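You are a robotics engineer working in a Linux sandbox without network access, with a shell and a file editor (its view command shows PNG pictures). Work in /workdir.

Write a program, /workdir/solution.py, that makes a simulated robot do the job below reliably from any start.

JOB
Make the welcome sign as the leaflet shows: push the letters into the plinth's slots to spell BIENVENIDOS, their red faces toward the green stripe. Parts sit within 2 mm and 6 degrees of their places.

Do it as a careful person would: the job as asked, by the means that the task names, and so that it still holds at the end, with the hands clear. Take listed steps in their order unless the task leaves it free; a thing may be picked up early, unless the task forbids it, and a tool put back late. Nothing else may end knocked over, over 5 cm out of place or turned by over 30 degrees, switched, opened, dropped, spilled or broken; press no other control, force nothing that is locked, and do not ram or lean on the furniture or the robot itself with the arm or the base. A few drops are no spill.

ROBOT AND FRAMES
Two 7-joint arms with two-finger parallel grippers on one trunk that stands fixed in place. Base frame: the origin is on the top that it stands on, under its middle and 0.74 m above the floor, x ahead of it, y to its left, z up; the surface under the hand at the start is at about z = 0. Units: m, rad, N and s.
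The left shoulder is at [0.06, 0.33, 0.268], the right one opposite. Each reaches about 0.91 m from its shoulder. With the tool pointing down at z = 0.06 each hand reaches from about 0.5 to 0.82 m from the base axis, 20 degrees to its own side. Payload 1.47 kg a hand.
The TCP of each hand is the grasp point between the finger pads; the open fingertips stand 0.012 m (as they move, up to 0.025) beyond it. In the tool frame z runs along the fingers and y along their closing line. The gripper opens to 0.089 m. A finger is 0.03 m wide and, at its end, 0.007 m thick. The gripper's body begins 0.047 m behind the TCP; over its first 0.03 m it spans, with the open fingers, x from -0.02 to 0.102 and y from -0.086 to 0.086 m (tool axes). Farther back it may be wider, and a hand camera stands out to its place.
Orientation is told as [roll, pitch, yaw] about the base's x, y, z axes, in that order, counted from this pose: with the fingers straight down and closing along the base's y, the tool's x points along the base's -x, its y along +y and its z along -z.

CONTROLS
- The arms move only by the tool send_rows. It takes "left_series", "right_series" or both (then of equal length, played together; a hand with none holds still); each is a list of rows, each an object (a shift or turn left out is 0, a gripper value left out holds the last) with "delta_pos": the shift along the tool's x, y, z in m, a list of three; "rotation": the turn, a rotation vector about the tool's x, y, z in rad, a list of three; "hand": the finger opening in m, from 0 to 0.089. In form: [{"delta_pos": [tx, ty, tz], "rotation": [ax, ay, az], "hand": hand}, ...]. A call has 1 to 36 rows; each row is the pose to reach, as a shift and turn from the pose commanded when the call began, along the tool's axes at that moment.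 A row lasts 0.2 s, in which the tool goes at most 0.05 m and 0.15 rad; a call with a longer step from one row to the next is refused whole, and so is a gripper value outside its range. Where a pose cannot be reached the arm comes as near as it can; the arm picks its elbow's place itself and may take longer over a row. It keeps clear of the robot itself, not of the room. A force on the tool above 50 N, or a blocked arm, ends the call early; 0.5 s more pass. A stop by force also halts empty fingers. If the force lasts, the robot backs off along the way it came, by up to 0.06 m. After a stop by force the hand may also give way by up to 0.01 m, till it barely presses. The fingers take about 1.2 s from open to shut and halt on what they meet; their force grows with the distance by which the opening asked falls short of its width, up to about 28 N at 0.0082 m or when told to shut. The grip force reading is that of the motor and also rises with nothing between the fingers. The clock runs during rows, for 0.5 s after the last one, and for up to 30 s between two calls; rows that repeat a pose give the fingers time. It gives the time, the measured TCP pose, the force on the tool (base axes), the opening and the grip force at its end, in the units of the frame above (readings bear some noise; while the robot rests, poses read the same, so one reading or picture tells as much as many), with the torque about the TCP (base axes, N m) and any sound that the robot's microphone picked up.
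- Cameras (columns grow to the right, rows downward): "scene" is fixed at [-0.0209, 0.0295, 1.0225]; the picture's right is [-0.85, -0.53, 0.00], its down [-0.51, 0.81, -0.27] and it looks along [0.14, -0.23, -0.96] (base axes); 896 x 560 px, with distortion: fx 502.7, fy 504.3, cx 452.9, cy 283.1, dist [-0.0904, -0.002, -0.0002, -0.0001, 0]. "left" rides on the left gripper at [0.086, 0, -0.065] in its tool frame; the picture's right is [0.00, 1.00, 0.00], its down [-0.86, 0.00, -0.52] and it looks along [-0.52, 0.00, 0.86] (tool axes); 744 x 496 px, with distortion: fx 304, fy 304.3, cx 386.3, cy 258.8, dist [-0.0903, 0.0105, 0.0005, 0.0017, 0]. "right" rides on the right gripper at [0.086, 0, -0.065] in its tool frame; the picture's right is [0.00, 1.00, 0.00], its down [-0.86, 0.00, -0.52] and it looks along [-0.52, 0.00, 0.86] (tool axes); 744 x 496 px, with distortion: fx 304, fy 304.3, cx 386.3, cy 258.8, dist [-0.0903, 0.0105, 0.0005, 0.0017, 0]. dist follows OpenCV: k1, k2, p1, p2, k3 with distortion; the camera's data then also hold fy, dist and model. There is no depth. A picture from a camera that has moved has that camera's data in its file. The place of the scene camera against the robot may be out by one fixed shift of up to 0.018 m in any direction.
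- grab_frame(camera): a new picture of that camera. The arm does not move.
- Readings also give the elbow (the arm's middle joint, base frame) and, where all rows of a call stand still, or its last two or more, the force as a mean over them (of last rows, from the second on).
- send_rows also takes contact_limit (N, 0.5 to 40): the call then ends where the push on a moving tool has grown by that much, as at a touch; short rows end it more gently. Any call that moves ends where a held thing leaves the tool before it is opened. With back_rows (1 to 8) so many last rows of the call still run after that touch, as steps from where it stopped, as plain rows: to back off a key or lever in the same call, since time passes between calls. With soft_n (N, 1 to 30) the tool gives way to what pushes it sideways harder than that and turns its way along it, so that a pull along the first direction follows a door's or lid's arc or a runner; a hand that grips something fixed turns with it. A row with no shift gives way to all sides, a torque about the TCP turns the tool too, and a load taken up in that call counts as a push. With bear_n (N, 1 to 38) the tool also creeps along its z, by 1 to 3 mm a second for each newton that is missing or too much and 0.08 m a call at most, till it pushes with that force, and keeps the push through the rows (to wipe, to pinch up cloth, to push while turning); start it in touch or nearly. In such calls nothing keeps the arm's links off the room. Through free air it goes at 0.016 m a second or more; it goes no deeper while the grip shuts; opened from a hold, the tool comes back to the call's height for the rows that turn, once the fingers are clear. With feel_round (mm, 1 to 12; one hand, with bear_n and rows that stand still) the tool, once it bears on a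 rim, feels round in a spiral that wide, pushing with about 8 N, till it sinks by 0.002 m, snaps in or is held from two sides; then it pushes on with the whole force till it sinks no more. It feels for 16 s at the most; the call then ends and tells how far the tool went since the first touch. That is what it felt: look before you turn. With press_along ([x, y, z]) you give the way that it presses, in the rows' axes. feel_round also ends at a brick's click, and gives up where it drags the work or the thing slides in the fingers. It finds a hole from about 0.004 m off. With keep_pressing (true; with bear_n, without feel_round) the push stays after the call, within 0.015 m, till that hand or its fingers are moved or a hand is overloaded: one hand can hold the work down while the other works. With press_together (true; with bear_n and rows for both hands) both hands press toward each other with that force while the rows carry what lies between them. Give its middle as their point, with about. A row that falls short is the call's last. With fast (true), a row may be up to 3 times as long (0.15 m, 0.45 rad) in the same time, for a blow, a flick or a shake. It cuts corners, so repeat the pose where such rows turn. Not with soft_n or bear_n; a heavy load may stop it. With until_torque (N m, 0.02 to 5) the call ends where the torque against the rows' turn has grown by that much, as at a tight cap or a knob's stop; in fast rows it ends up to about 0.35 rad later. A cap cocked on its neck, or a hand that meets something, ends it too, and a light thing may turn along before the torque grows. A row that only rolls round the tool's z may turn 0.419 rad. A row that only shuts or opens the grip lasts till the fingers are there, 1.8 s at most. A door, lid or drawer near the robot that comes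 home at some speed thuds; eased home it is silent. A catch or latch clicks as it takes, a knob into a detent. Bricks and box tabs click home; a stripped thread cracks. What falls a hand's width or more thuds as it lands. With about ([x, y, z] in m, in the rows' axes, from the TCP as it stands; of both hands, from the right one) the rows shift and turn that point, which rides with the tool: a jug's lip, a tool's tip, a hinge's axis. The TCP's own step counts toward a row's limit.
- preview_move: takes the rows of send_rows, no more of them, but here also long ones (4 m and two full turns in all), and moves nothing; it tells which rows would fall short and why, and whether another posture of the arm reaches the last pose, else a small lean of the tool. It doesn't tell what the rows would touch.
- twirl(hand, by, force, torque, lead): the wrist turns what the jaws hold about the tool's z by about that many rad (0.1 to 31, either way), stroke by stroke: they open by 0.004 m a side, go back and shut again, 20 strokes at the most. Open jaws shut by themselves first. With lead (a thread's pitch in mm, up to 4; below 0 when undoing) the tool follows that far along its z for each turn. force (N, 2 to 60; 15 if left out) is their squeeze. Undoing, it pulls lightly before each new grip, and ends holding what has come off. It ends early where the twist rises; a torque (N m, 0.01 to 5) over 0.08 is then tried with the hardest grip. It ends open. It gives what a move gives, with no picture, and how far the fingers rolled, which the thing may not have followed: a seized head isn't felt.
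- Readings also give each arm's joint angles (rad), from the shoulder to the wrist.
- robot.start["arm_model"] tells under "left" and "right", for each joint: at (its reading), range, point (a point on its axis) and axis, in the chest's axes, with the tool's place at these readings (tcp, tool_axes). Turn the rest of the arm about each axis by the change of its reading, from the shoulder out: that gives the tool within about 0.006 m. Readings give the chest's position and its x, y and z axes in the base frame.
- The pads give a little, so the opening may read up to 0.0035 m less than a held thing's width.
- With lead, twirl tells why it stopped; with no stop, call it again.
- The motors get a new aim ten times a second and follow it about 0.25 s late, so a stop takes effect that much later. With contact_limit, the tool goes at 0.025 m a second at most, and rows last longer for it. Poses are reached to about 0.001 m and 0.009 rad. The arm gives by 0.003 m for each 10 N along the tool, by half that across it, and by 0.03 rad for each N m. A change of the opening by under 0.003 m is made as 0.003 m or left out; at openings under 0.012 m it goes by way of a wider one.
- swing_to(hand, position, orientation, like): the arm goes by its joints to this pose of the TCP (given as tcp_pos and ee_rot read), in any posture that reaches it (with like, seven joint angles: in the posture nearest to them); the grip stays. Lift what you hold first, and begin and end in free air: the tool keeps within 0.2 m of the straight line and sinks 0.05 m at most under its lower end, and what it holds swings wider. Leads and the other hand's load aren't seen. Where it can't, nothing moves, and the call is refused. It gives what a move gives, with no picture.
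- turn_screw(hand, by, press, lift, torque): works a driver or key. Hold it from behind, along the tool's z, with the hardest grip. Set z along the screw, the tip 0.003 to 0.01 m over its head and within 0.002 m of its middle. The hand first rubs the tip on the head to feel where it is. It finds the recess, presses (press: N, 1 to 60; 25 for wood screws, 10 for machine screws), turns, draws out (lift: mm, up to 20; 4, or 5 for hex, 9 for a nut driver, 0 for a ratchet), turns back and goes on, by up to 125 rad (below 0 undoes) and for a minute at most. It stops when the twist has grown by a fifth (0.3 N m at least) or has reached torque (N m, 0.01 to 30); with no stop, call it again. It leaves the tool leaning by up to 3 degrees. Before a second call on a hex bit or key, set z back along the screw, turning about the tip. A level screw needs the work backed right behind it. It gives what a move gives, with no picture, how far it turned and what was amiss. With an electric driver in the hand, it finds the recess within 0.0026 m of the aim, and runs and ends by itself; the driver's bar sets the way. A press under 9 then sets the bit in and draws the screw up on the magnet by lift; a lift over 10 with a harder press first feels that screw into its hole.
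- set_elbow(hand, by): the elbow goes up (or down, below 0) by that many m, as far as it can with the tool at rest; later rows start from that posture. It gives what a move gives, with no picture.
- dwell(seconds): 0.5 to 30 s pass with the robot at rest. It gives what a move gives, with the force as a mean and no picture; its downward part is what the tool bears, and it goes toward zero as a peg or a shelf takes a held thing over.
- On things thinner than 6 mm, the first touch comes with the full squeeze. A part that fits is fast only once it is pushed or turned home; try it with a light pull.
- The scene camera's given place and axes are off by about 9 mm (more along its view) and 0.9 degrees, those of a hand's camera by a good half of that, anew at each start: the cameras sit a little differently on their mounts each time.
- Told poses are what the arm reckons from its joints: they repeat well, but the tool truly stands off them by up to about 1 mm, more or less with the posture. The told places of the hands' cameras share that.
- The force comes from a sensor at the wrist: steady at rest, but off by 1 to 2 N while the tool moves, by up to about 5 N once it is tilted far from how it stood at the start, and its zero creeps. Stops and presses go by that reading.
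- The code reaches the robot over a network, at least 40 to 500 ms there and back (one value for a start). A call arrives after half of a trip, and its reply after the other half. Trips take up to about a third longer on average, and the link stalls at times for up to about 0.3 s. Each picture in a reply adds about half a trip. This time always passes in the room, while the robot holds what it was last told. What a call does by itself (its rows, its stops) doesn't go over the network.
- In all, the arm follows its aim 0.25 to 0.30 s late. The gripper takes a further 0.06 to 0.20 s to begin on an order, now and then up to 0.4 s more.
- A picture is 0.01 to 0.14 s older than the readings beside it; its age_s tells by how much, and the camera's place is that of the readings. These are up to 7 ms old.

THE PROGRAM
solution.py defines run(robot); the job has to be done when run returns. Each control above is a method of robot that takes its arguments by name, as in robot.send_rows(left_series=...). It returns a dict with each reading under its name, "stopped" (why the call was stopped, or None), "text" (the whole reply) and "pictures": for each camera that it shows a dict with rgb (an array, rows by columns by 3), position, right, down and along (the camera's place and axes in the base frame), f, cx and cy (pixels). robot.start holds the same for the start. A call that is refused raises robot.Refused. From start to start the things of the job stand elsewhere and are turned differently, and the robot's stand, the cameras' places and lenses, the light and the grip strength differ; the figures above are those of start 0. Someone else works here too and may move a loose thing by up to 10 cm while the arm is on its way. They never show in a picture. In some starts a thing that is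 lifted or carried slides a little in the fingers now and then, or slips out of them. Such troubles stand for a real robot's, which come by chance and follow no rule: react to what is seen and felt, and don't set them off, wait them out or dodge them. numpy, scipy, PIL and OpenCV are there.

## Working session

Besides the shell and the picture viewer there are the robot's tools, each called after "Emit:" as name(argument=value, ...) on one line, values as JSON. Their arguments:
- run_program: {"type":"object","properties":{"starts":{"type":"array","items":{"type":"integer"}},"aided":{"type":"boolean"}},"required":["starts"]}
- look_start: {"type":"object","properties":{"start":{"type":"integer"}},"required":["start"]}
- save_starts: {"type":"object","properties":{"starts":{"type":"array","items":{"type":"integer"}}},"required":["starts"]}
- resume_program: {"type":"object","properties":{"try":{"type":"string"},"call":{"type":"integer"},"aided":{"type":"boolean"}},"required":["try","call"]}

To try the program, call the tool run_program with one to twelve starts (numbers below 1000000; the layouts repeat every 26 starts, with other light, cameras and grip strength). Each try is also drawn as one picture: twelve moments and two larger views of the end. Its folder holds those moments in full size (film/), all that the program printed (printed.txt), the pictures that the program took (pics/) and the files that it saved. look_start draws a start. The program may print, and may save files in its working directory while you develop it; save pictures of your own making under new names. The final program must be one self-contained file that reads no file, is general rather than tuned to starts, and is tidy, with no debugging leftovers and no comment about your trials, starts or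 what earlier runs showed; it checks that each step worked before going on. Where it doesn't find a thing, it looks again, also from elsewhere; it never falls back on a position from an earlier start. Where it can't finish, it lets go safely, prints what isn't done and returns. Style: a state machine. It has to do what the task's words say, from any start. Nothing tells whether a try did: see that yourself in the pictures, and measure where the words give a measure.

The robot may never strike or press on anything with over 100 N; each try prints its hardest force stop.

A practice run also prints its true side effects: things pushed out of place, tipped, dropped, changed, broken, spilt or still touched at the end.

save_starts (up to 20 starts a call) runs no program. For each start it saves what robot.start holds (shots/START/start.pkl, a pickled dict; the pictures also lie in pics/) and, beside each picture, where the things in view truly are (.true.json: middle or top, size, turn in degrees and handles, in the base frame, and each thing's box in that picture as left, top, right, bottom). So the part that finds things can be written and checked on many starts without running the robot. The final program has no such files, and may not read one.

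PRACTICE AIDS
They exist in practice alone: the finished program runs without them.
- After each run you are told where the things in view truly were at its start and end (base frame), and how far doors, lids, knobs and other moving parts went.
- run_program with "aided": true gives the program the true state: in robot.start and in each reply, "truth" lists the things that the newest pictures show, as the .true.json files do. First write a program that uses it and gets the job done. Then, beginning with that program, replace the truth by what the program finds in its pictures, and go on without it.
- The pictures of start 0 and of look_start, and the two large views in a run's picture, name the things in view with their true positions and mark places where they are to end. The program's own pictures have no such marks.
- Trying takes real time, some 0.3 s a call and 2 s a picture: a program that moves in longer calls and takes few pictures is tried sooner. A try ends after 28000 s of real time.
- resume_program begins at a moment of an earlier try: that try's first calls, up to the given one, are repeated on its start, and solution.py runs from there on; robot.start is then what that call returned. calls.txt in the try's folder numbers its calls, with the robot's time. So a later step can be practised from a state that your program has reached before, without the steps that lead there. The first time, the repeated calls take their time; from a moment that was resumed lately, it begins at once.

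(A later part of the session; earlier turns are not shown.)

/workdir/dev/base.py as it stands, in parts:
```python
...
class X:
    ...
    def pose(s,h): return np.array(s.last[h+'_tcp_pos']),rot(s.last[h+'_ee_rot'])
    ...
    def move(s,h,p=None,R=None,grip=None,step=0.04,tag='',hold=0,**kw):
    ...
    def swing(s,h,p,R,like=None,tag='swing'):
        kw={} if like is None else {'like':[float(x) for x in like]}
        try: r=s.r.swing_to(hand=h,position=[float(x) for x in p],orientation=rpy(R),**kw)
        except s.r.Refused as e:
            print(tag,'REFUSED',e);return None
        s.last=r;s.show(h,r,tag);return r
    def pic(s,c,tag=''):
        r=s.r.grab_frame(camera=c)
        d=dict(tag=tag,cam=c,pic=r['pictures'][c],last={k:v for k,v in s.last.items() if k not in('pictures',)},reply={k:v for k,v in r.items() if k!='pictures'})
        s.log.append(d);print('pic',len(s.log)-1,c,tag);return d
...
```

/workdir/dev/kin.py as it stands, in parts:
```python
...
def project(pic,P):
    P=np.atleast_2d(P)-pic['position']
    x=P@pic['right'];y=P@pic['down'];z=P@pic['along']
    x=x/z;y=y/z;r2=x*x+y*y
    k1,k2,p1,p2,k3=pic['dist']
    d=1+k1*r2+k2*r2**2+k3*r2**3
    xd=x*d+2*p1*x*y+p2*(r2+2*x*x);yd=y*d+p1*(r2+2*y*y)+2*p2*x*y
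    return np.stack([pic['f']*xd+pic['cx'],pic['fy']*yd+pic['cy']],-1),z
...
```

View /workdir/dev/m1.png

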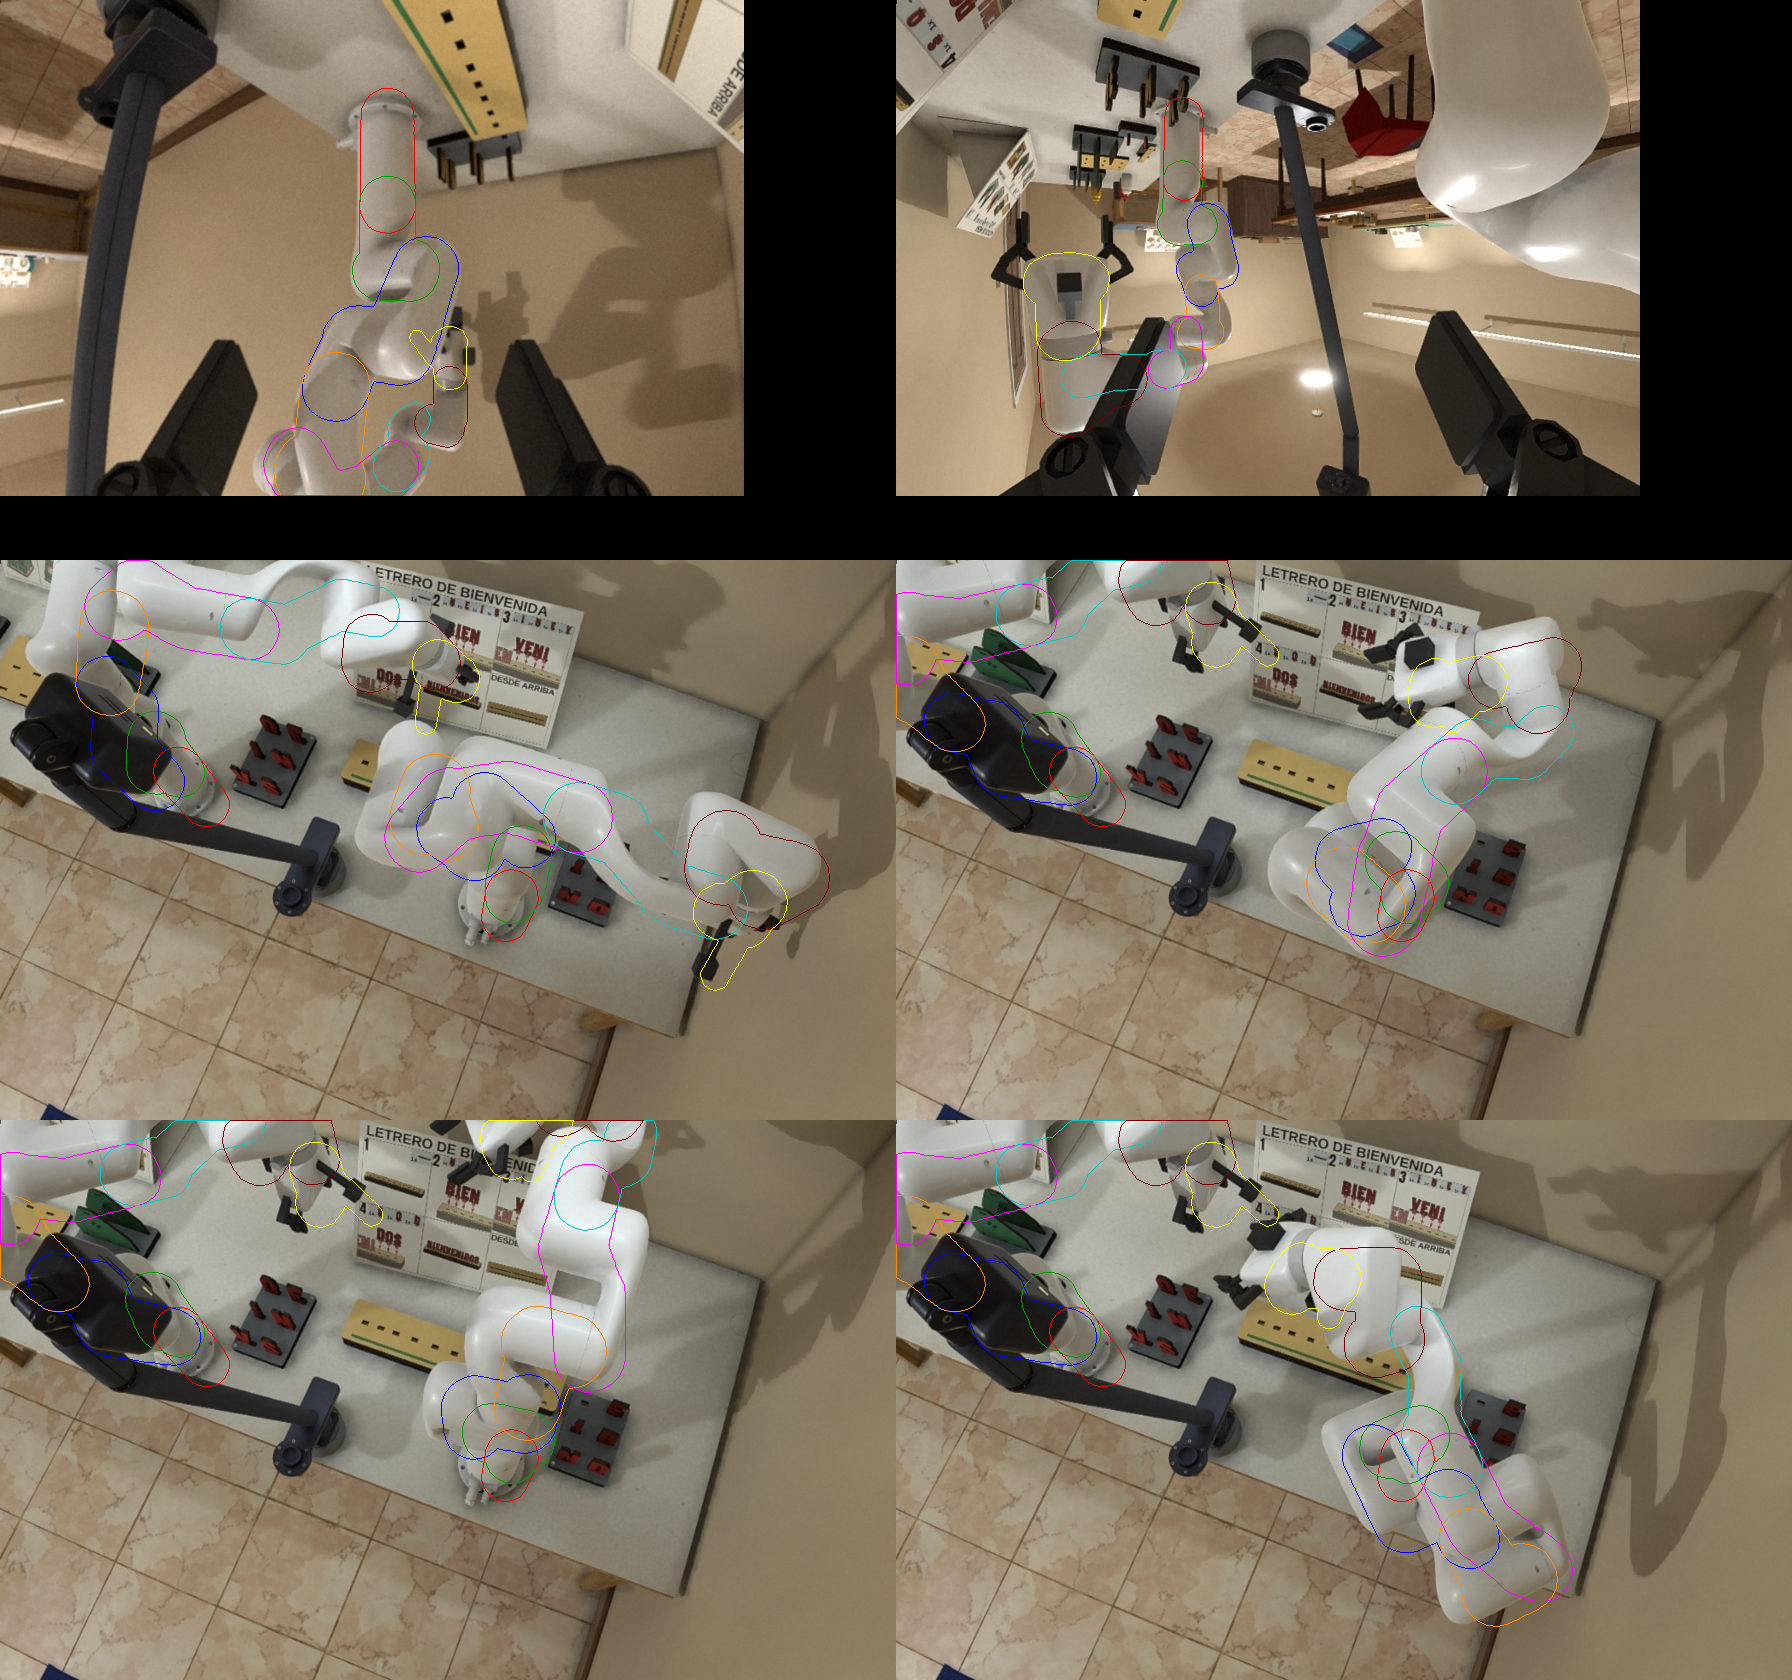

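```bash
cd /workdir; cat > dev/model.py <<'E'
import numpy as np
from scipy.spatial.transform import Rotation as Rot
R0=np.diag([-1.,1.,-1.])
def rot(rpy): return Rot.from_euler('xyz',rpy).as_matrix()@R0
def rotd(*rpy): return rot(np.radians(rpy))
def _T(p=(0,0,0),rx=0.0):
    M=np.eye(4);M[:3,3]=p;c,s=np.cos(rx),np.sin(rx);M[1:3,1:3]=[[c,-s],[s,c]];return M
h=np.pi/2
LINKS=[_T((0,0,0.268)),_T(rx=-h),_T((0,-0.293,0),h),_T((0.0525,0,0),h),_T((0.0775,-0.3425,0),h),_T(rx=h),_T((0.076,0.097,0),-h)]
MIR=np.diag([1.,-1,1,1])
LO=np.array([-3.054,-2.024,-3.054,-0.052,-3.054,-1.658,-3.054]);HI=np.array([3.054,2.059,3.054,3.159,3.054,3.106,3.054])
def frames(hand,Q):
    Q=np.atleast_2d(Q);th=Q.copy();th[:,3]=np.pi-th[:,3]
    n=len(Q);F=np.zeros((n,9,4,4));F[:,0]=_T((0.06,-0.33,0))
    Z=np.tile(np.eye(4),(n,7,1,1));c,s=np.cos(th),np.sin(th)
    Z[...,0,0]=c;Z[...,1,1]=c;Z[...,0,1]=-s;Z[...,1,0]=s
    for j in range(7):F[:,j+1]=F[:,j]@LINKS[j]@Z[:,j]
    F[:,8]=F[:,7]@_T((0,0,0.15))
    if hand=='left':
        F=MIR@F;F[:,8]=F[:,8]@MIR
    return F
def unit(v): return v/np.linalg.norm(v,axis=-1,keepdims=True)
def wrap(a): return (a+np.pi)%(2*np.pi)-np.pi
def ik(hand,p,R,n=120):
    p=np.array(p,float)
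    if hand=='left': p=p*[1,-1,1];R=MIR[:3,:3]@R@MIR[:3,:3]
    q7=np.linspace(LO[6],HI[6],n)[:,None]
    x6=np.cos(q7)*R[:,0]-np.sin(q7)*R[:,1];y6=R[:,2];z6=np.cross(x6,y6)
    W=p-0.247*y6-0.076*x6-[0.06,-0.33,0.268]
    d=np.linalg.norm(W,axis=1);w=W/d[:,None]
    a=np.hypot(0.0525,0.293);b=np.hypot(0.0775,0.3425)
    with np.errstate(invalid='ignore'):
        t4=np.arccos((a*a+b*b-d*d)/(2*a*b))-np.arctan2(0.0525,0.293)-np.arctan2(0.0775,0.3425)
        wx=0.0525+0.0775*np.cos(t4)+0.3425*np.sin(t4);wz=0.293+0.0775*np.sin(t4)-0.3425*np.cos(t4)
        wx/=d;wz/=d
        fx,fz=np.sin(t4),-np.cos(t4)
        fw=fx*wx+fz*wz;fu=fx*wz-fz*wx
        zw=(z6*w).sum(1);e1=z6-zw[:,None]*w;m=np.linalg.norm(e1,axis=1);e1/=m[:,None];e2=np.cross(w,e1)
        psi=np.arccos(-fw*zw/(fu*m))
    out=[]
    for sg in(1,-1):
        u=np.cos(psi)[:,None]*e1+sg*np.sin(psi)[:,None]*e2
        x3=wx[:,None]*w+wz[:,None]*u;z3=wz[:,None]*w-wx[:,None]*u;y3=np.cross(z3,x3)
        z5=fx[:,None]*x3+fz[:,None]*z3;x4=np.cos(t4)[:,None]*x3+np.sin(t4)[:,None]*z3
        y5=-z6;x5=np.cross(y5,z5)
        q5=np.arctan2((x5*-y3).sum(1),(x5*x4).sum(1));q6=np.arctan2((x6*z5).sum(1),(x6*x5).sum(1))
        q6=np.where(q6<-2.3,q6+2*np.pi,q6)
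        q2=np.arccos(np.clip(z3[:,2],-1,1));q1=np.arctan2(z3[:,1],z3[:,0]);q3=np.arctan2(y3[:,2],-x3[:,2])
        out.append(np.stack([q1,q2,q3,np.pi-t4,q5,q6,q7[:,0]],1))
        out.append(np.stack([wrap(q1+np.pi),-q2,wrap(q3+np.pi),np.pi-t4,q5,q6,q7[:,0]],1))
    Q=np.concatenate(out)
    return Q[((Q>LO)&(Q<HI)).all(1)]
CAPS=[(0,(0,0,0),(0,0,0.16),0.046),
(1,(0,0,-0.11),(0,0,0.0),0.046),(1,(0,-0.012,0),(0,0.04,0),0.048),
(2,(0,0,0.07),(0,-0.125,0.07),0.048),(2,(0,-0.125,0.07),(0,-0.125,0.0),0.048),(2,(0,-0.125,0),(0,-0.19,0),0.044),
(3,(0,0,-0.1),(0.0525,0,0),0.044),(3,(0.0525,0.015,0),(0.0525,-0.04,0),0.044),
(4,(0,0,0.06),(0.0775,-0.085,0.06),0.04),(4,(0.0775,-0.085,0.06),(0.0775,-0.085,0),0.042),(4,(0.0775,-0.085,0),(0.0775,-0.16,0),0.04),
(5,(0,0,-0.17),(0,0.055,-0.09),0.033),(5,(0,0.055,-0.09),(0,0.055,0),0.033),
(6,(0,0,-0.01),(0,0,0.02),0.04),(6,(0,0,0),(0.076,-0.01,0),0.04),(6,(0.076,-0.01,0),(0.076,0.07,0),0.04),
(8,(0,0,-0.15),(0,0,-0.08),0.04),(8,(0,-0.015,-0.08),(0,0.015,-0.08),0.038),(8,(0.086,0,-0.072),(0.04,0,-0.125),0.02)]
def caps(F,C=CAPS):
    k=[c[0] for c in C];a=np.array([c[1]+(1,) for c in C],float);b=np.array([c[2]+(1,) for c in C],float)
    return np.einsum('ncij,cj->nci',F[:,k,:3],a),np.einsum('ncij,cj->nci',F[:,k,:3],b),np.array([c[3] for c in C])
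def segdist(a,b,c,d):
    u=b-a;v=d-c;w=a-c
    A=(u*u).sum(-1);B=(u*v).sum(-1);C=(v*v).sum(-1);D=(u*w).sum(-1);E=(v*w).sum(-1)
    s=np.clip((B*E-C*D)/(A*C-B*B+1e-12),0,1);t=np.clip((B*s+E)/C,0,1);s=np.clip((B*t-D)/A,0,1)
    return np.linalg.norm(w+s[...,None]*u-t[...,None]*v,axis=-1)
PAIRS=np.array([(i,j) for i,a in enumerate(CAPS) for j,b in enumerate(CAPS) if b[0]-a[0]>=3 and (a[0],b[0]) not in[(5,8)]])
def selfclear(hand,Q,full=False):
    A,B,r=caps(frames(hand,Q));i,j=PAIRS.T
    d=segdist(A[:,i],B[:,i],A[:,j],B[:,j])-r[i]-r[j]
    return d if full else d.min(1)
if __name__=='__main__':
    for hand in('left','right'):
        p=[0.3,0.1,0.2];R=rotd(10,20,60);Q=ik(hand,p,R);F=frames(hand,Q)
        print(len(Q),np.abs(F[:,8,:3,3]-p).max(),np.abs(F[:,8,:3,:3]-R).max())
E
python3 dev/model.py
cat dev/base.py dev/model.py | sed '/^if __name__/,$d' > solution.py; cat >> solution.py <<'E'
def run(robot):
    x=X(robot);h='right';rng=np.random.default_rng(1);data=[]
    x.move('left',[0.35,0.3,0.35],rotd(0,0,0))
    for k in range(70):
        g=[0.089,0.025][k%2]
        az=rng.uniform(-1.4,1.2);z=rng.uniform(0.125,0.2);u=np.array([np.cos(az),np.sin(az),0])
        R=rotd(rng.uniform(-30,30),0,0)@R0@rotd(0,0,rng.choice([-90,90])+rng.uniform(-15,15))
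        R=Rot.from_euler('x',rng.uniform(-0.5,0.5)).as_matrix()@rotd(0,0,rng.choice([-90,90])+rng.uniform(-15,15))
        p=np.array([0.06,-0.33,z])+0.23*u
        Q=ik(h,p,R);F=frames(h,Q);Q=Q[(selfclear(h,Q)>0.025)&(F[:,4,2,3]>0.3)&(F[:,4,1,3]>-0.6)]
        if not len(Q):continue
        q=Q[rng.integers(len(Q))]
        x.rows(h,[{'hand':g}])
        x.move(h,x.pose(h)[0]*[1,1,0]+[0,0,0.2])
        if not x.swing(h,p+[0,0,0.05],R,like=q):continue
        x.move(h,p)
        data.append(dict(kind='free',g=g,like=q,q=x.last['right_joint angles']))
        p0,Ra=x.pose(h);d=Ra.T@(-u*0.17)
        rows=[{'delta_pos':(d*i/17).tolist()} for i in range(1,18)]
        t=robot.preview_move(right_series=rows)['text'];print(t)
        r=x.rows(h,rows)
        data.append(dict(kind='limit',g=g,q=r['right_joint angles'],t=t,text=r['text'],stop=r['stopped'],p=r['right_tcp_pos'],goal=p0-u*0.17))
        x.move(h,p)
    pickle.dump(data,open('data.pkl','wb'))
E
```

```text
172 5.273559366969494e-16 1.2212453270876722e-15
89 5.273559366969494e-16 1.0547118733938987e-15
```

Emit:
run_program(starts=[20])

```text
start 20: the program ran to its end; ended at 768 s after 431 calls; force stops 0; side effects: none; picture: runs/007_start20/film.png
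truly, at the start (base frame, m): sign plinth middle [0.233, -0.187, 0.019], turned -89.0 degrees; red letter b middle [0.175, -0.52, 0.043], turned -90.0 degrees; red letter i middle [0.175, 0.21, 0.043], turned -90.0 degrees; red letter e middle [0.235, 0.15, 0.043], turned -90.0 degrees; red letter n middle [0.115, -0.46, 0.043], turned -90.0 degrees; red letter v middle [0.115, 0.21, 0.043], turned -90.0 degrees; red letter e middle [0.235, -0.52, 0.043], turned -90.0 degrees; red letter n middle [0.175, 0.15, 0.043], turned -90.0 degrees; red letter i middle [0.175, -0.46, 0.043], turned -90.0 degrees; red letter d middle [0.115, -0.52, 0.043], turned -90.0 degrees; red letter o middle [0.235, 0.21, 0.043], turned -90.0 degrees; red letter s middle [0.115, 0.15, 0.043], turned -90.0 degrees; leaflet middle [0.482, -0.108, 0.133], turned -85.0 degrees
truly, at the end (base frame, m): sign plinth middle [0.233, -0.187, 0.019], turned -89.0 degrees; red letter b middle [0.175, -0.52, 0.043], turned -90.0 degrees; red letter i middle [0.175, 0.21, 0.043], turned -90.0 degrees; red letter e middle [0.235, 0.15, 0.043], turned -90.0 degrees; red letter n middle [0.115, -0.46, 0.043], turned -90.0 degrees; red letter v middle [0.115, 0.21, 0.043], turned -90.0 degrees; red letter e middle [0.235, -0.52, 0.043], turned -90.0 degrees; red letter n middle [0.175, 0.15, 0.043], turned -90.0 degrees; red letter i middle [0.175, -0.461, 0.043], turned -90.0 degrees; red letter d middle [0.115, -0.52, 0.043], turned -90.0 degrees; red letter o middle [0.235, 0.21, 0.043], turned -90.0 degrees; red letter s middle [0.115, 0.15, 0.043], turned -90.0 degrees; leaflet middle [0.486, -0.11, 0.133], turned -84.0 degrees; end wall middle [0.265, 0.595, 0.075], turned -90.0 degrees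; end wall middle [0.22, 0.595, 0.075], turned -90.0 degrees
25, 0.08, 2.613, -2.752, -0.749, -1.461] stop None pics [] ["right joints allow a turn about the tool's z of: [5.585, -1.745]"]
 753.8 right [0.2565, -0.2095, 0.1318] [0.056, -0.241, 1.347] F [0.0, -0.8, 0.3] M [0.1, 0.0, -0.01] gap 0.0888 0.0 q [0.101, -0.223, 0.086, 2.608, -2.752, -0.75, -1.454] stop None pics [] ["right joints allow a turn about the tool's z of: [5.585, -1.745]"]
 754.8 right [0.2562, -0.2096, 0.1999] [0.056, -0.241, 1.346] F [0.4, -0.5, -0.2] M [0.08, 0.05, 0.01] gap 0.0888 0.1 q [0.087, -0.349, 0.113, 2.496, -2.8, -0.974, -1.347] stop None pics [] ["right joints allow a turn about the tool's z of: [5.236, -1.92]"]
swing 759.3 right [0.2683, -0.4272, 0.1995] [0.007, 0.035, -1.363] F [-0.1, -0.6, 0.2] M [0.08, -0.02, 0.01] gap 0.0888 0.0 q [-1.194, -1.051, 0.592, 2.77, 0.538, 1.398, -2.766] stop None pics [] []
 760.4 right [0.2679, -0.4274, 0.149] [0.007, 0.037, -1.365] F [0.2, -0.7, 0.2] M [0.1, 0.02, 0.01] gap 0.0888 0.0 q [-1.166, -1.0, 0.689, 2.882, 0.63, 1.239, -2.775] stop None pics [] ["right joints allow a turn about the tool's z of: [5.061, -1.92]"]
right hand would fall short: row 11, 12, 13, 14, 15, 16, 17 (row 11: the arm would meet the robot's body; short by 0.01 m and 0.0 rad; no clear posture reaches the last pose from here)
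 763.9 right [0.1781, -0.3848, 0.1492] [0.007, 0.034, -1.365] F [0.4, -0.5, -0.3] M [0.07, 0.05, 0.01] gap 0.0888 0.0 q [-0.536, -1.499, 0.044, 3.133, 0.075, 1.527, -2.314] stop None pics [] ["right hand out of reach, approached as far as the arm can: row 11 (row 11: the arm would meet the robot's body; short by 0.01 m and 0.0 rad)", "right joints allow a turn about the tool's z of: [0.0, 0.0]"]
 765.1 right [0.2684, -0.4278, 0.1485] [0.005, 0.039, -1.363] F [0.4, -0.6, 0.0] M [0.09, 0.05, 0.01] gap 0.0888 0.0 q [-0.517, -0.799, 0.052, 2.92, 0.082, 1.044, -2.3] stop None pics [] ["right joints allow a turn about the tool's z of: [6.283, -1.92]"]
 766.9 right [0.2683, -0.4276, 0.1483] [0.007, 0.037, -1.363] F [0.6, -0.7, -0.1] M [0.09, 0.08, 0.01] gap 0.0244 0.0 q [-0.517, -0.803, 0.052, 2.922, 0.082, 1.042, -2.3] stop None pics [] ["right joints allow a turn about the tool's z of: [6.283, -1.92]"]
 767.9 right [0.2683, -0.4271, 0.201] [0.007, 0.035, -1.363] F [0.3, -0.7, -0.3] M [0.11, 0.04, 0.0] gap 0.0244 0.0 q [-0.529, -0.871, 0.054, 2.801, 0.077, 1.23, -2.299] stop None pics [] ["right joints allow a turn about the tool's z of: [5.061, -2.094]"]
swing REFUSED it found no way there; nothing moved
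```

```bash
cd /workdir; grep -c REFUSED runs/007_start20/printed.txt; grep REFUSED runs/007_start20/printed.txt | sort | uniq -c; cat > /tmp/an.py <<'E'
import sys,pickle,re;sys.path.insert(0,'dev')
from model import *
D=pickle.load(open('runs/007_start20/data.pkl','rb'))
np.set_printoptions(precision=2,suppress=True,linewidth=200)
for f,d in zip(D[::2],D[1::2]):
    q=np.array(d['q']);c=selfclear('right',q,True)[0];k=np.argsort(c)[:2]
    m=re.search(r'\(row \d+: ([^;]*);',d['t'])
    print(d['g'],'dlike %.2f'%np.abs(np.array(f['q'])-f['like']).max(),q,' '.join('%d-%d:%.3f'%(*PAIRS[i],c[i]) for i in k),(m.group(1) if m else d['t'])[-22:],d['stop'] or '', 'r=%.3f'%np.hypot(d['p'][0]-.06,d['p'][1]+.33))
E
python3 /tmp/an.py
```

```text
15
     15 swing REFUSED it found no way there; nothing moved
0.025 dlike 0.03 [-2.49  1.47  2.74  3.15 -0.54  1.56 -0.8 ] 2-13:0.036 4-11:0.037  meet the robot's body  r=0.140
0.089 dlike 0.08 [ 0.71 -0.74 -0.9   2.76  2.76 -0.95  1.88] 2-17:0.050 1-17:0.051  meet the robot's body  r=0.144
0.025 dlike 0.17 [-1.52  0.35  2.86  2.54  2.99 -1.16 -0.37] 3-18:0.002 2-18:0.015  meet the robot's body  r=0.149
0.089 dlike 0.02 [-2.5   1.85  1.93  2.94 -0.89  1.72  2.34] 4-11:0.021 3-11:0.021  meet the robot's body  r=0.181
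0.025 dlike 0.14 [ 1.14  1.26 -2.27  2.99 -2.32 -1.44  2.66] 2-16:0.027 1-17:0.028  meet the robot's body  r=0.124
0.089 dlike 0.16 [-0.23 -1.36 -0.13  3.07  0.04  1.48 -1.98] 1-17:0.045 2-17:0.046  meet the robot's body  r=0.141
0.025 dlike 0.08 [ 1.01 -2.02 -1.01  3.16 -0.82  1.7   2.66] 2-13:0.025 1-13:0.035 (1 is at the shoulder)  r=0.172
0.089 dlike 0.09 [ 2.24  1.32 -2.53  3.16  0.46  1.13  0.86] 2-12:0.029 1-12:0.032  meet the robot's body  r=0.196
0.025 dlike 0.02 [ 0.26 -0.74 -0.24  2.8  -2.87 -1.05 -1.67] 2-17:0.018 3-17:0.025  meet the robot's body  r=0.140
0.025 dlike 0.05 [-1.27 -0.79  0.48  2.73 -2.98 -0.89  0.71] 3-18:0.017 2-18:0.034  meet the robot's body  r=0.179
0.089 dlike 0.37 [-0.2  -0.6   0.49  2.8  -2.9  -0.91  1.84] 3-16:0.018 3-17:0.019  meet the robot's body  r=0.130
0.089 dlike 0.07 [-0.3  -1.51  0.16  3.12 -0.07  1.45  1.51] 2-17:0.046 1-17:0.047  meet the robot's body  r=0.154
0.025 dlike 0.24 [-2.17  1.5   2.94  3.03 -0.24  1.67 -0.59] 2-17:0.023 1-17:0.028  meet the robot's body  r=0.120
0.089 dlike 0.06 [ 1.8   1.22 -2.37  2.75 -2.49 -1.39  0.72] 2-17:0.040 2-16:0.052  meet the robot's body  r=0.150
0.089 dlike 0.29 [ 2.4  -0.68 -1.01  2.72  2.59 -1.36  0.33] 2-18:0.024 2-17:0.035  meet the robot's body  r=0.119
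0.025 dlike 0.04 [ 0.76  1.76 -2.37  2.92  0.63  2.12 -0.54] 2-17:0.021 2-16:0.026  meet the robot's body  r=0.103
0.089 dlike 0.03 [ 0.67 -1.53  0.29  3.16  0.48  1.38  2.38] 1-18:0.027 2-12:0.029  meet the robot's body  r=0.183
0.089 dlike 0.11 [-0.67 -1.25 -0.23  3.05 -0.03  1.51 -2.22] 3-18:0.025 2-18:0.028  meet the robot's body  r=0.125
0.025 dlike 0.07 [ 0.2  -1.69 -0.51  3.1  -0.52  1.73  1.86] 2-17:0.028 1-17:0.031  meet the robot's body  r=0.130
0.089 dlike 0.07 [-0.46 -0.46  0.96  2.54 -2.91 -0.98 -1.54] 3-17:0.043 3-16:0.054  meet the robot's body  r=0.189
0.025 dlike 0.08 [-2.03  1.09  2.97  2.95 -0.23  1.4   2.91] 3-18:0.018 2-18:0.021  meet the robot's body  r=0.167
0.089 dlike 0.26 [ 2.36  1.44 -2.72  3.07  0.46  1.55 -2.27] 2-17:0.048 1-17:0.050  meet the robot's body  r=0.147
0.025 dlike 0.10 [ 0.02 -1.51  0.39  3.    0.17  1.66 -1.38] 2-17:0.018 3-17:0.023  meet the robot's body  r=0.120
0.089 dlike 0.04 [-0.75 -1.46 -0.34  2.94 -0.27  1.73  1.01] 2-17:0.024 2-16:0.031  meet the robot's body  r=0.115
0.025 dlike 0.11 [ 1.9  -0.62 -0.72  2.79  2.65 -1.26  0.22] 2-18:0.013 2-17:0.021  meet the robot's body  r=0.113
0.089 dlike 0.10 [-0.94 -1.14  1.1   2.68 -2.45 -1.24  1.1 ] 3-17:0.021 3-16:0.027  meet the robot's body  r=0.167
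0.025 dlike 0.13 [ 0.84 -1.84 -0.14  3.13  0.09  1.59 -0.45] 2-17:0.034 2-16:0.036  meet the robot's body  r=0.152
0.089 dlike 0.15 [-2.27 -0.9   0.76  2.78 -2.39 -0.97  2.77] 3-16:0.030 3-15:0.034  meet the robot's body  r=0.210
0.025 dlike 0.22 [ 2.83  1.78 -2.52  2.99  0.57  1.89  1.51] 2-17:0.023 2-18:0.024  meet the robot's body  r=0.125
0.089 dlike 0.21 [ 1.84  0.72 -2.55  2.87 -2.7  -0.92  0.27] 2-16:0.033 1-17:0.035  meet the robot's body  r=0.132
0.025 dlike 0.12 [-2.11 -1.1   0.55  2.84  0.32  1.8  -0.3 ] 3-17:0.016 3-16:0.017  meet the robot's body  r=0.100
0.025 dlike 0.03 [ 1.39  1.58 -2.58  3.11  0.54  1.73  0.08] 1-17:0.030 2-16:0.035  meet the robot's body  r=0.114
0.025 dlike 0.08 [-1.35  0.82  2.68  2.77  2.76 -0.91 -2.91] 3-16:0.029 3-15:0.039  meet the robot's body  r=0.179
0.089 dlike 0.01 [-3.    0.56  2.52  2.66  2.85 -1.    1.08] 3-17:0.025 3-16:0.034  meet the robot's body  r=0.160
0.025 dlike 0.09 [-1.7   0.67  2.63  2.84  2.81 -0.83  2.85] 3-16:0.016 3-15:0.019  meet the robot's body  r=0.149
0.089 dlike 0.03 [-1.72  1.24  3.01  2.98 -0.17  1.69  0.02] 2-16:0.030 2-17:0.031  meet the robot's body  r=0.101
0.089 dlike 0.04 [-0.59 -1.19 -0.4   2.97 -0.12  1.55 -2.39] 2-18:0.015 1-18:0.022  meet the robot's body  r=0.125
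0.025 dlike 0.01 [ 0.6  -1.01 -0.78  2.89  2.57 -1.15 -0.97] 2-17:0.022 1-17:0.023  meet the robot's body  r=0.115
0.089 dlike 0.26 [ 0.16 -0.61  0.16  2.88 -2.81 -0.83 -1.32] 1-18:0.020 0-18:0.024  meet the robot's body  r=0.141
0.025 dlike 0.03 [-0.83 -0.78  0.67  2.73 -2.94 -0.98  1.14] 3-17:0.013 3-16:0.017  meet the robot's body  r=0.148
0.089 dlike 0.31 [ 1.76  1.78 -2.05  2.88  1.1   1.76  0.18] 2-12:0.067 2-11:0.069  meet the robot's body  r=0.230
0.025 dlike 0.14 [-0.94 -0.52 -0.    2.81 -3.04 -0.97 -2.68] 1-17:0.023 2-17:0.029  meet the robot's body  r=0.109
0.089 dlike 0.07 [-3.06  1.67  2.03  2.83 -0.67  1.87 -1.48] 3-17:0.021 3-18:0.030  meet the robot's body  r=0.136
0.025 dlike 0.06 [-0.87 -1.22 -0.54  3.04 -0.39  1.49 -2.29] 1-18:0.016 2-18:0.026  meet the robot's body  r=0.130
0.089 dlike 0.09 [ 0.06 -1.29  0.44  2.96  0.06  1.51 -1.43] 2-17:0.048 1-17:0.053  meet the robot's body  r=0.147
0.025 dlike 0.05 [-1.15 -1.05 -0.14  2.91  0.02  1.66  0.52] 2-17:0.038 1-17:0.040  meet the robot's body  r=0.102
0.089 dlike 0.10 [-0.42 -0.76 -0.15  2.77  2.89 -1.08 -2.02] 2-17:0.025 2-16:0.032  meet the robot's body  r=0.134
0.025 dlike 0.01 [-0.71 -1.73 -0.72  3.16 -0.88  1.57 -2.15] 2-13:0.026 1-18:0.031  meet the robot's body  r=0.188
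0.089 dlike 0.32 [ 1.29 -0.99 -0.66  2.71  2.76 -1.08 -0.48] 2-17:0.041 2-16:0.051  meet the robot's body  r=0.159
0.025 dlike 0.05 [-0.63 -0.86  1.13  2.5  -2.76 -1.26  1.71] 3-17:0.022 3-16:0.030  meet the robot's body  r=0.166
0.089 dlike 0.07 [ 0.19 -0.69  0.11  2.88 -2.72 -0.93  1.84] 3-17:0.018 3-16:0.021  meet the robot's body  r=0.154
0.025 dlike 0.14 [ 0.42 -0.67 -0.24  2.85  2.65 -1.06  1.94] 2-17:0.028 2-16:0.033  meet the robot's body  r=0.144
0.089 dlike 0.03 [ 2.79  0.85 -2.28  2.61 -2.57 -1.25 -1.23] 2-18:0.023 1-18:0.036  meet the robot's body  r=0.176
0.025 dlike 0.11 [ 0.04 -0.59 -0.07  2.9  -2.86 -0.85 -1.56] 2-16:0.024 1-17:0.025  meet the robot's body  r=0.130
0.089 dlike 0.10 [-0.54 -1.5   0.04  3.13  0.07  1.53 -2.31] 3-18:0.017 2-18:0.022  meet the robot's body  r=0.130
```

```bash
cd /workdir; cat > /tmp/map.py <<'E'
import sys;sys.path.insert(0,'dev')
from model import *
np.set_printoptions(precision=2,suppress=True,linewidth=200)
STATIC=[((0,0,0),(0,0,0.08),0.05),((0.06,0,0.1),(-0.07,0,0.1),0.03),((0,0,0.1),(-0.12,0,0.7),0.022),((-0.1,0,0.78),(-0.11,0,0.78),0.09)]
def score(hand,Q):
    F=frames(hand,Q);A,B,r=caps(F)
    s=selfclear(hand,Q)-0.02
    oy=0.33 if hand=='right' else -0.33
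    for a,b,rr in STATIC+[((0.06,oy,0),(0.06,oy,0.27),0.05),((0.06,oy,0.267),(0.06,oy,0.27),0.06)]:
        s=np.minimum(s,(segdist(A[:,3:],B[:,3:],np.array(a),np.array(b))-r[3:]-rr).min(1)-0.02)
    s=np.minimum(s,(np.minimum(A[:,3:16,2],B[:,3:16,2])-r[3:16]).min(1)-0.11)
    jl=np.minimum(Q-LO,HI-Q).min(1)
    return np.minimum(s,jl*0.15)
def best(hand,p,yaw,lean):
    R=Rot.from_euler('x',lean,degrees=True).as_matrix()@rotd(0,0,yaw)
    Q=ik(hand,p,R,200)
    if not len(Q):return -.099,None
    s=score(hand,Q);k=s.argmax();return s[k],Q[k]
if __name__=='__main__':
  for hand,pts,z in [('right',[(0.235,-0.52),(0.175,-0.52),(0.115,-0.52),(0.175,-0.46),(0.115,-0.46),(0.065,-0.46),(0.125,-0.46)],0.075),('left',[(.115,.21),(.065,.21),(.125,.21),(.175,.21),(.115,.15),(.065,.15)],0.075),('right',[(x,y) for x in(0.19,0.22) for y in(-0.39,-0.33,-0.29,-0.2,-0.0)],0.088),('left',[(x,y) for x in(0.19,0.22,0.3) for y in(-0.42,-0.39,-0.33,-0.29)],0.088)]:
    for x,y in pts:
        s=f'{hand:5s} {x:.3f} {y:.2f} '
        for yaw in(90,-90):
            s+=' | '+' '.join('%3.0f'%(1000*best(hand,[x,y,z],yaw,l)[0]) for l in(-30,-20,-10,0,10,20,30))
        print(s,best(hand,[x,y,z],90,0)[1],best(hand,[x,y,z],-90,0)[1])
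E
python3 /tmp/map.py
```

```text
right 0.235 -0.52  |  61  69  81  95  99  90  78 |  60  69  81  95  99  90  78 [ 0.99 -0.49 -1.55  2.53  2.41 -0.77 -1.55] [ 1.   -0.48 -1.55  2.53  2.42 -0.77  1.58]
right 0.175 -0.52  |  20  48  62  78  94  89  78 |  20  48  62  69  79  90  78 [ 0.55 -0.4  -1.33  2.64  2.52 -0.7  -1.83] [ 0.43  0.68 -1.81  2.7  -2.22 -0.88 -0.57]
right 0.115 -0.52  | -20  17  49  67  84  89  78 | -20  15  22  32  44  59  75 [ 0.06 -0.36 -1.12  2.71  2.6  -0.67 -2.16] [ 0.29  0.65 -1.93  2.77 -2.28 -0.84 -0.81]
right 0.175 -0.46  |   8  20  38  55  70  82  78 |   8  20  34  37  43  51  61 [ 0.24 -0.35 -0.87  2.78  2.69 -0.64 -1.8 ] [ 0.57 -0.6  -1.06  2.84  2.37 -0.79  1.76]
right 0.115 -0.46  | -99 -29   1  27  45  58  71 | -99 -29 -22 -16  -6   6  21 [-0.57 -0.36 -0.45  2.87  2.88 -0.61 -2.35] [ 0.5  -1.24 -1.12  3.04  2.05 -1.28  1.98]
right 0.065 -0.46  | -99 -99 -14  17  38  51  64 | -99 -99 -53 -42 -28 -12   6 [-1.07 -0.38 -0.33  2.9   2.93 -0.61 -2.78] [-0.31 -0.67 -0.82  2.98  2.45 -0.79  1.09]
right 0.125 -0.46  | -43 -22   7  30  48  61  73 | -43 -22 -13  -8   1  12  26 [-0.41 -0.36 -0.53  2.86  2.83 -0.62 -2.23] [ 0.18 -0.65 -0.9   2.93  2.41 -0.79  1.52]
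left  0.115 0.21  | -99 -36  -7  19  36  49  44 | -99 -36 -26 -21 -13  -2  12 [-2.48  0.37 -2.8   2.89 -2.92 -0.61  2.38] [ 1.52 -0.36 -0.28  2.89  2.97 -0.61 -0.17]
left  0.065 0.21  | -99 -99 -24   9  28  29  30 | -99 -99 -63 -52 -38 -22  -4 [ 1.86 -0.41 -0.23  2.93  2.98 -0.62 -2.93] [ 2.81 -0.77 -0.81  3.02  2.41 -0.85  1.12]
left  0.125 0.21  | -45 -28  -1  22  39  52  49 | -45 -28 -17 -13  -5   5  18 [-2.6   0.36 -2.75  2.88 -2.9  -0.61  2.29] [ 2.64 -1.05 -1.04  3.03  2.15 -1.11  0.97]
left  0.175 0.21  |   7  16  32  47  63  71  60 |   7  16  31  34  39  46  55 [ 2.73  0.47 -2.21  2.83 -2.54 -0.7   1.55] [ 2.42 -0.98 -1.15  2.93  2.11 -1.08  0.63]
left  0.115 0.15  | -27   9  39  27  12   2  -2 | -27   7  13  23  35  49  37 [ 2.77 -0.61 -1.15  2.8   2.33 -0.81 -2.38] [ 2.48 -0.33 -1.    2.73  2.67 -0.64  0.32]
left  0.065 0.15  | -48  -5  29  10  -9 -23 -30 | -48 -11  -3   8  22  38  22 [-2.33  0.22 -2.52  2.74 -2.92 -0.59  2.81] [ 2.9  -0.5  -1.05  2.8   2.47 -0.73  0.87]
right 0.190 -0.39  |  13  16  20  26  33  40  48 |  13  16  20  26  33  40  46 [ 1.85  0.47 -2.52  2.87 -2.73 -0.71 -2.62] [ 1.8   0.49 -2.5   2.87 -2.7  -0.72  0.48]
right 0.190 -0.33  |  18  14  12  11  12  14  18 |  18  14  12  11  12  14  18 [ 2.21  0.56 -2.52  2.92 -2.67 -0.75 -2.32] [ 2.57  0.45 -2.75  2.89 -2.87 -0.69  1.15]
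right 0.190 -0.29  |  36  29  23  18  14  12  11 |  36  29  23  18  14  12  11 [ 2.87  0.42 -2.74  2.87 -2.88 -0.68 -1.67] [ 2.61  0.49 -2.56  2.89 -2.73 -0.72  1.24]
right 0.190 -0.20  |  73  63  56  51  45  35  24 |  69  67  75  60  45  35  24 [ 2.25 -0.68 -1.09  2.8   2.34 -0.88  0.29] [ 2.65  0.48 -2.15  2.76 -2.54 -0.75  1.55]
right 0.190 -0.00  |  47  46  46  46  46  46  47 |  47  46  46  46  46  46  47 [ 0.75 -0.15  0.46  2.64  0.11  0.64  2.69] [ 0.42 -0.18  0.79  2.64  0.22  0.65 -0.54]
right 0.220 -0.39  |  42  45  48  53  59  65  72 |  42  45  48  53  59  65  72 [ 0.67 -0.4  -0.8   2.78  2.69 -0.7  -1.3 ] [ 1.77  0.4  -2.35  2.78 -2.7  -0.7   0.6 ]
right 0.220 -0.33  |  46  44  42  41  42  44  46 |  46  44  42  41  42  44  46 [ 2.25  0.4  -2.47  2.81 -2.75 -0.69 -2.13] [ 0.89 -0.4  -0.68  2.81  2.75 -0.69  2.13]
right 0.220 -0.29  |  62  56  51  46  43  42  41 |  49  56  51  46  43  42  41 [ 2.47  0.39 -2.43  2.79 -2.74 -0.69 -1.89] [ 2.36  0.43 -2.36  2.8  -2.67 -0.71  1.15]
right 0.220 -0.20  |  81  70  81  72  62  53  45 |  75  62  82  72  58  53  45 [ 2.07 -0.42 -1.13  2.68  2.56 -0.74 -0.14] [ 2.44  0.41 -2.02  2.68 -2.57 -0.73  1.52]
right 0.220 -0.00  |  73  73  72  72  72  73  73 |  73  73  72  72  72  73  73 [-1.15 -0.61  1.98  2.09 -2.42 -0.92 -1.15] [ 0.49 -0.11  0.64  2.6   0.11  0.64 -0.54]
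left  0.190 -0.42  |  11  12   6 -99 -99 -99 -99 |  11  12  -5 -99 -99 -99 -99 None None
left  0.190 -0.39  |   9  10  13 -99 -99 -99 -99 |   9  10  13 -99 -99 -99 -99 None None
left  0.190 -0.33  |  14  10   8   7   8 -99 -99 |  14  10   8   7   7 -99 -99 [-2.37 -1.29 -1.81  1.11 -1.21  1.49  0.26] [-1.6  -0.87  2.88  1.18  0.22  1.12  2.84]
left  0.190 -0.29  |  32  25  19  14  10 -99 -99 |  32  25  19  14  10 -99 -99 [-1.39 -0.78  2.6   1.44  0.43  1.05 -0.45] [-1.37 -0.78  2.58  1.44  0.45  1.05  2.69]
left  0.220 -0.42  |  40  42 -99 -99 -99 -99 -99 |  37  19 -99 -99 -99 -99 -99 None None
left  0.220 -0.39  |  38  40  42 -99 -99 -99 -99 |  38  29  21 -99 -99 -99 -99 None None
left  0.220 -0.33  |  42  40  38  37 -99 -99 -99 |  42  40  38  30 -99 -99 -99 [-2.28 -1.1  -2.21  1.08 -0.83  1.31  0.11] [ 1.43  0.89 -0.16  1.12  0.14  1.13  2.84]
left  0.220 -0.29  |  58  52  47  42  39 -99 -99 |  58  52  47  42  32 -99 -99 [-2.57 -1.56 -1.4   1.32 -1.6   1.74  0.32] [ 1.55  0.75 -0.32  1.41  0.26  1.03  2.75]
left  0.300 -0.42  |  91 104 -99 -99 -99 -99 -99 |  76  70 -99 -99 -99 -99 -99 None None
left  0.300 -0.39  |  91 104  95 -99 -99 -99 -99 |  86  77  72 -99 -99 -99 -99 None None
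left  0.300 -0.33  |  91 104 110 110 -99 -99 -99 |  91  95  78  69 -99 -99 -99 [ 0.95  1.11  0.64  0.86 -0.59  1.31 -0.14] [ 1.48  1.1  -0.6   0.86  0.55  1.3   2.59]
left  0.300 -0.29  |  91 104 110 110 110 -99 -99 |  91 104  87  74  69 -99 -99 [ 1.18  0.82  0.04  1.24 -0.03  1.08 -0.35] [ 1.52  0.89 -0.5   1.23  0.42  1.13  2.56]
```

```bash
cd /workdir; cat > /tmp/rect.py <<'E'
import sys;sys.path.insert(0,'dev')
from kin import *
L=pickle.load(open('runs/005_start9/log.pkl','rb'))
def rect(pic,o,ex,ey,w,h,res):
    u,v=np.meshgrid(np.arange(-w/2,w/2,res),np.arange(-h/2,h/2,res))
    P=np.array(o)+u[...,None]*np.array(ex)+v[...,None]*np.array(ey)
    uv,z=project(pic,P.reshape(-1,3));uv=uv.reshape(*u.shape,2).astype(np.float32)
    return cv2.remap(np.ascontiguousarray(pic['rgb'][...,::-1]),uv[...,0],uv[...,1],cv2.INTER_CUBIC)
a=np.radians(-89);ex=[np.cos(a),np.sin(a),0];ey=[np.sin(a),-np.cos(a),0]
ims=[rect(L[i]['pic'],[0.226,-0.156,0.038],ex,ey,0.48,0.11,0.00025) for i in(2,3,4)]
g=lambda im:(255*(im/255.)**0.6).astype(np.uint8)
r2=[g(rect(L[1]['pic'],[x-0.0045,0.18,0.05],[0,-1,0],[0,0,-1],0.16,0.11,0.00025)) for x in(0.235,0.175,0.115)]
cv2.imwrite('dev/m1.png',np.vstack(ims+[np.hstack(r2)]))
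E
python3 /tmp/rect.py
```

```text
(no output)
```

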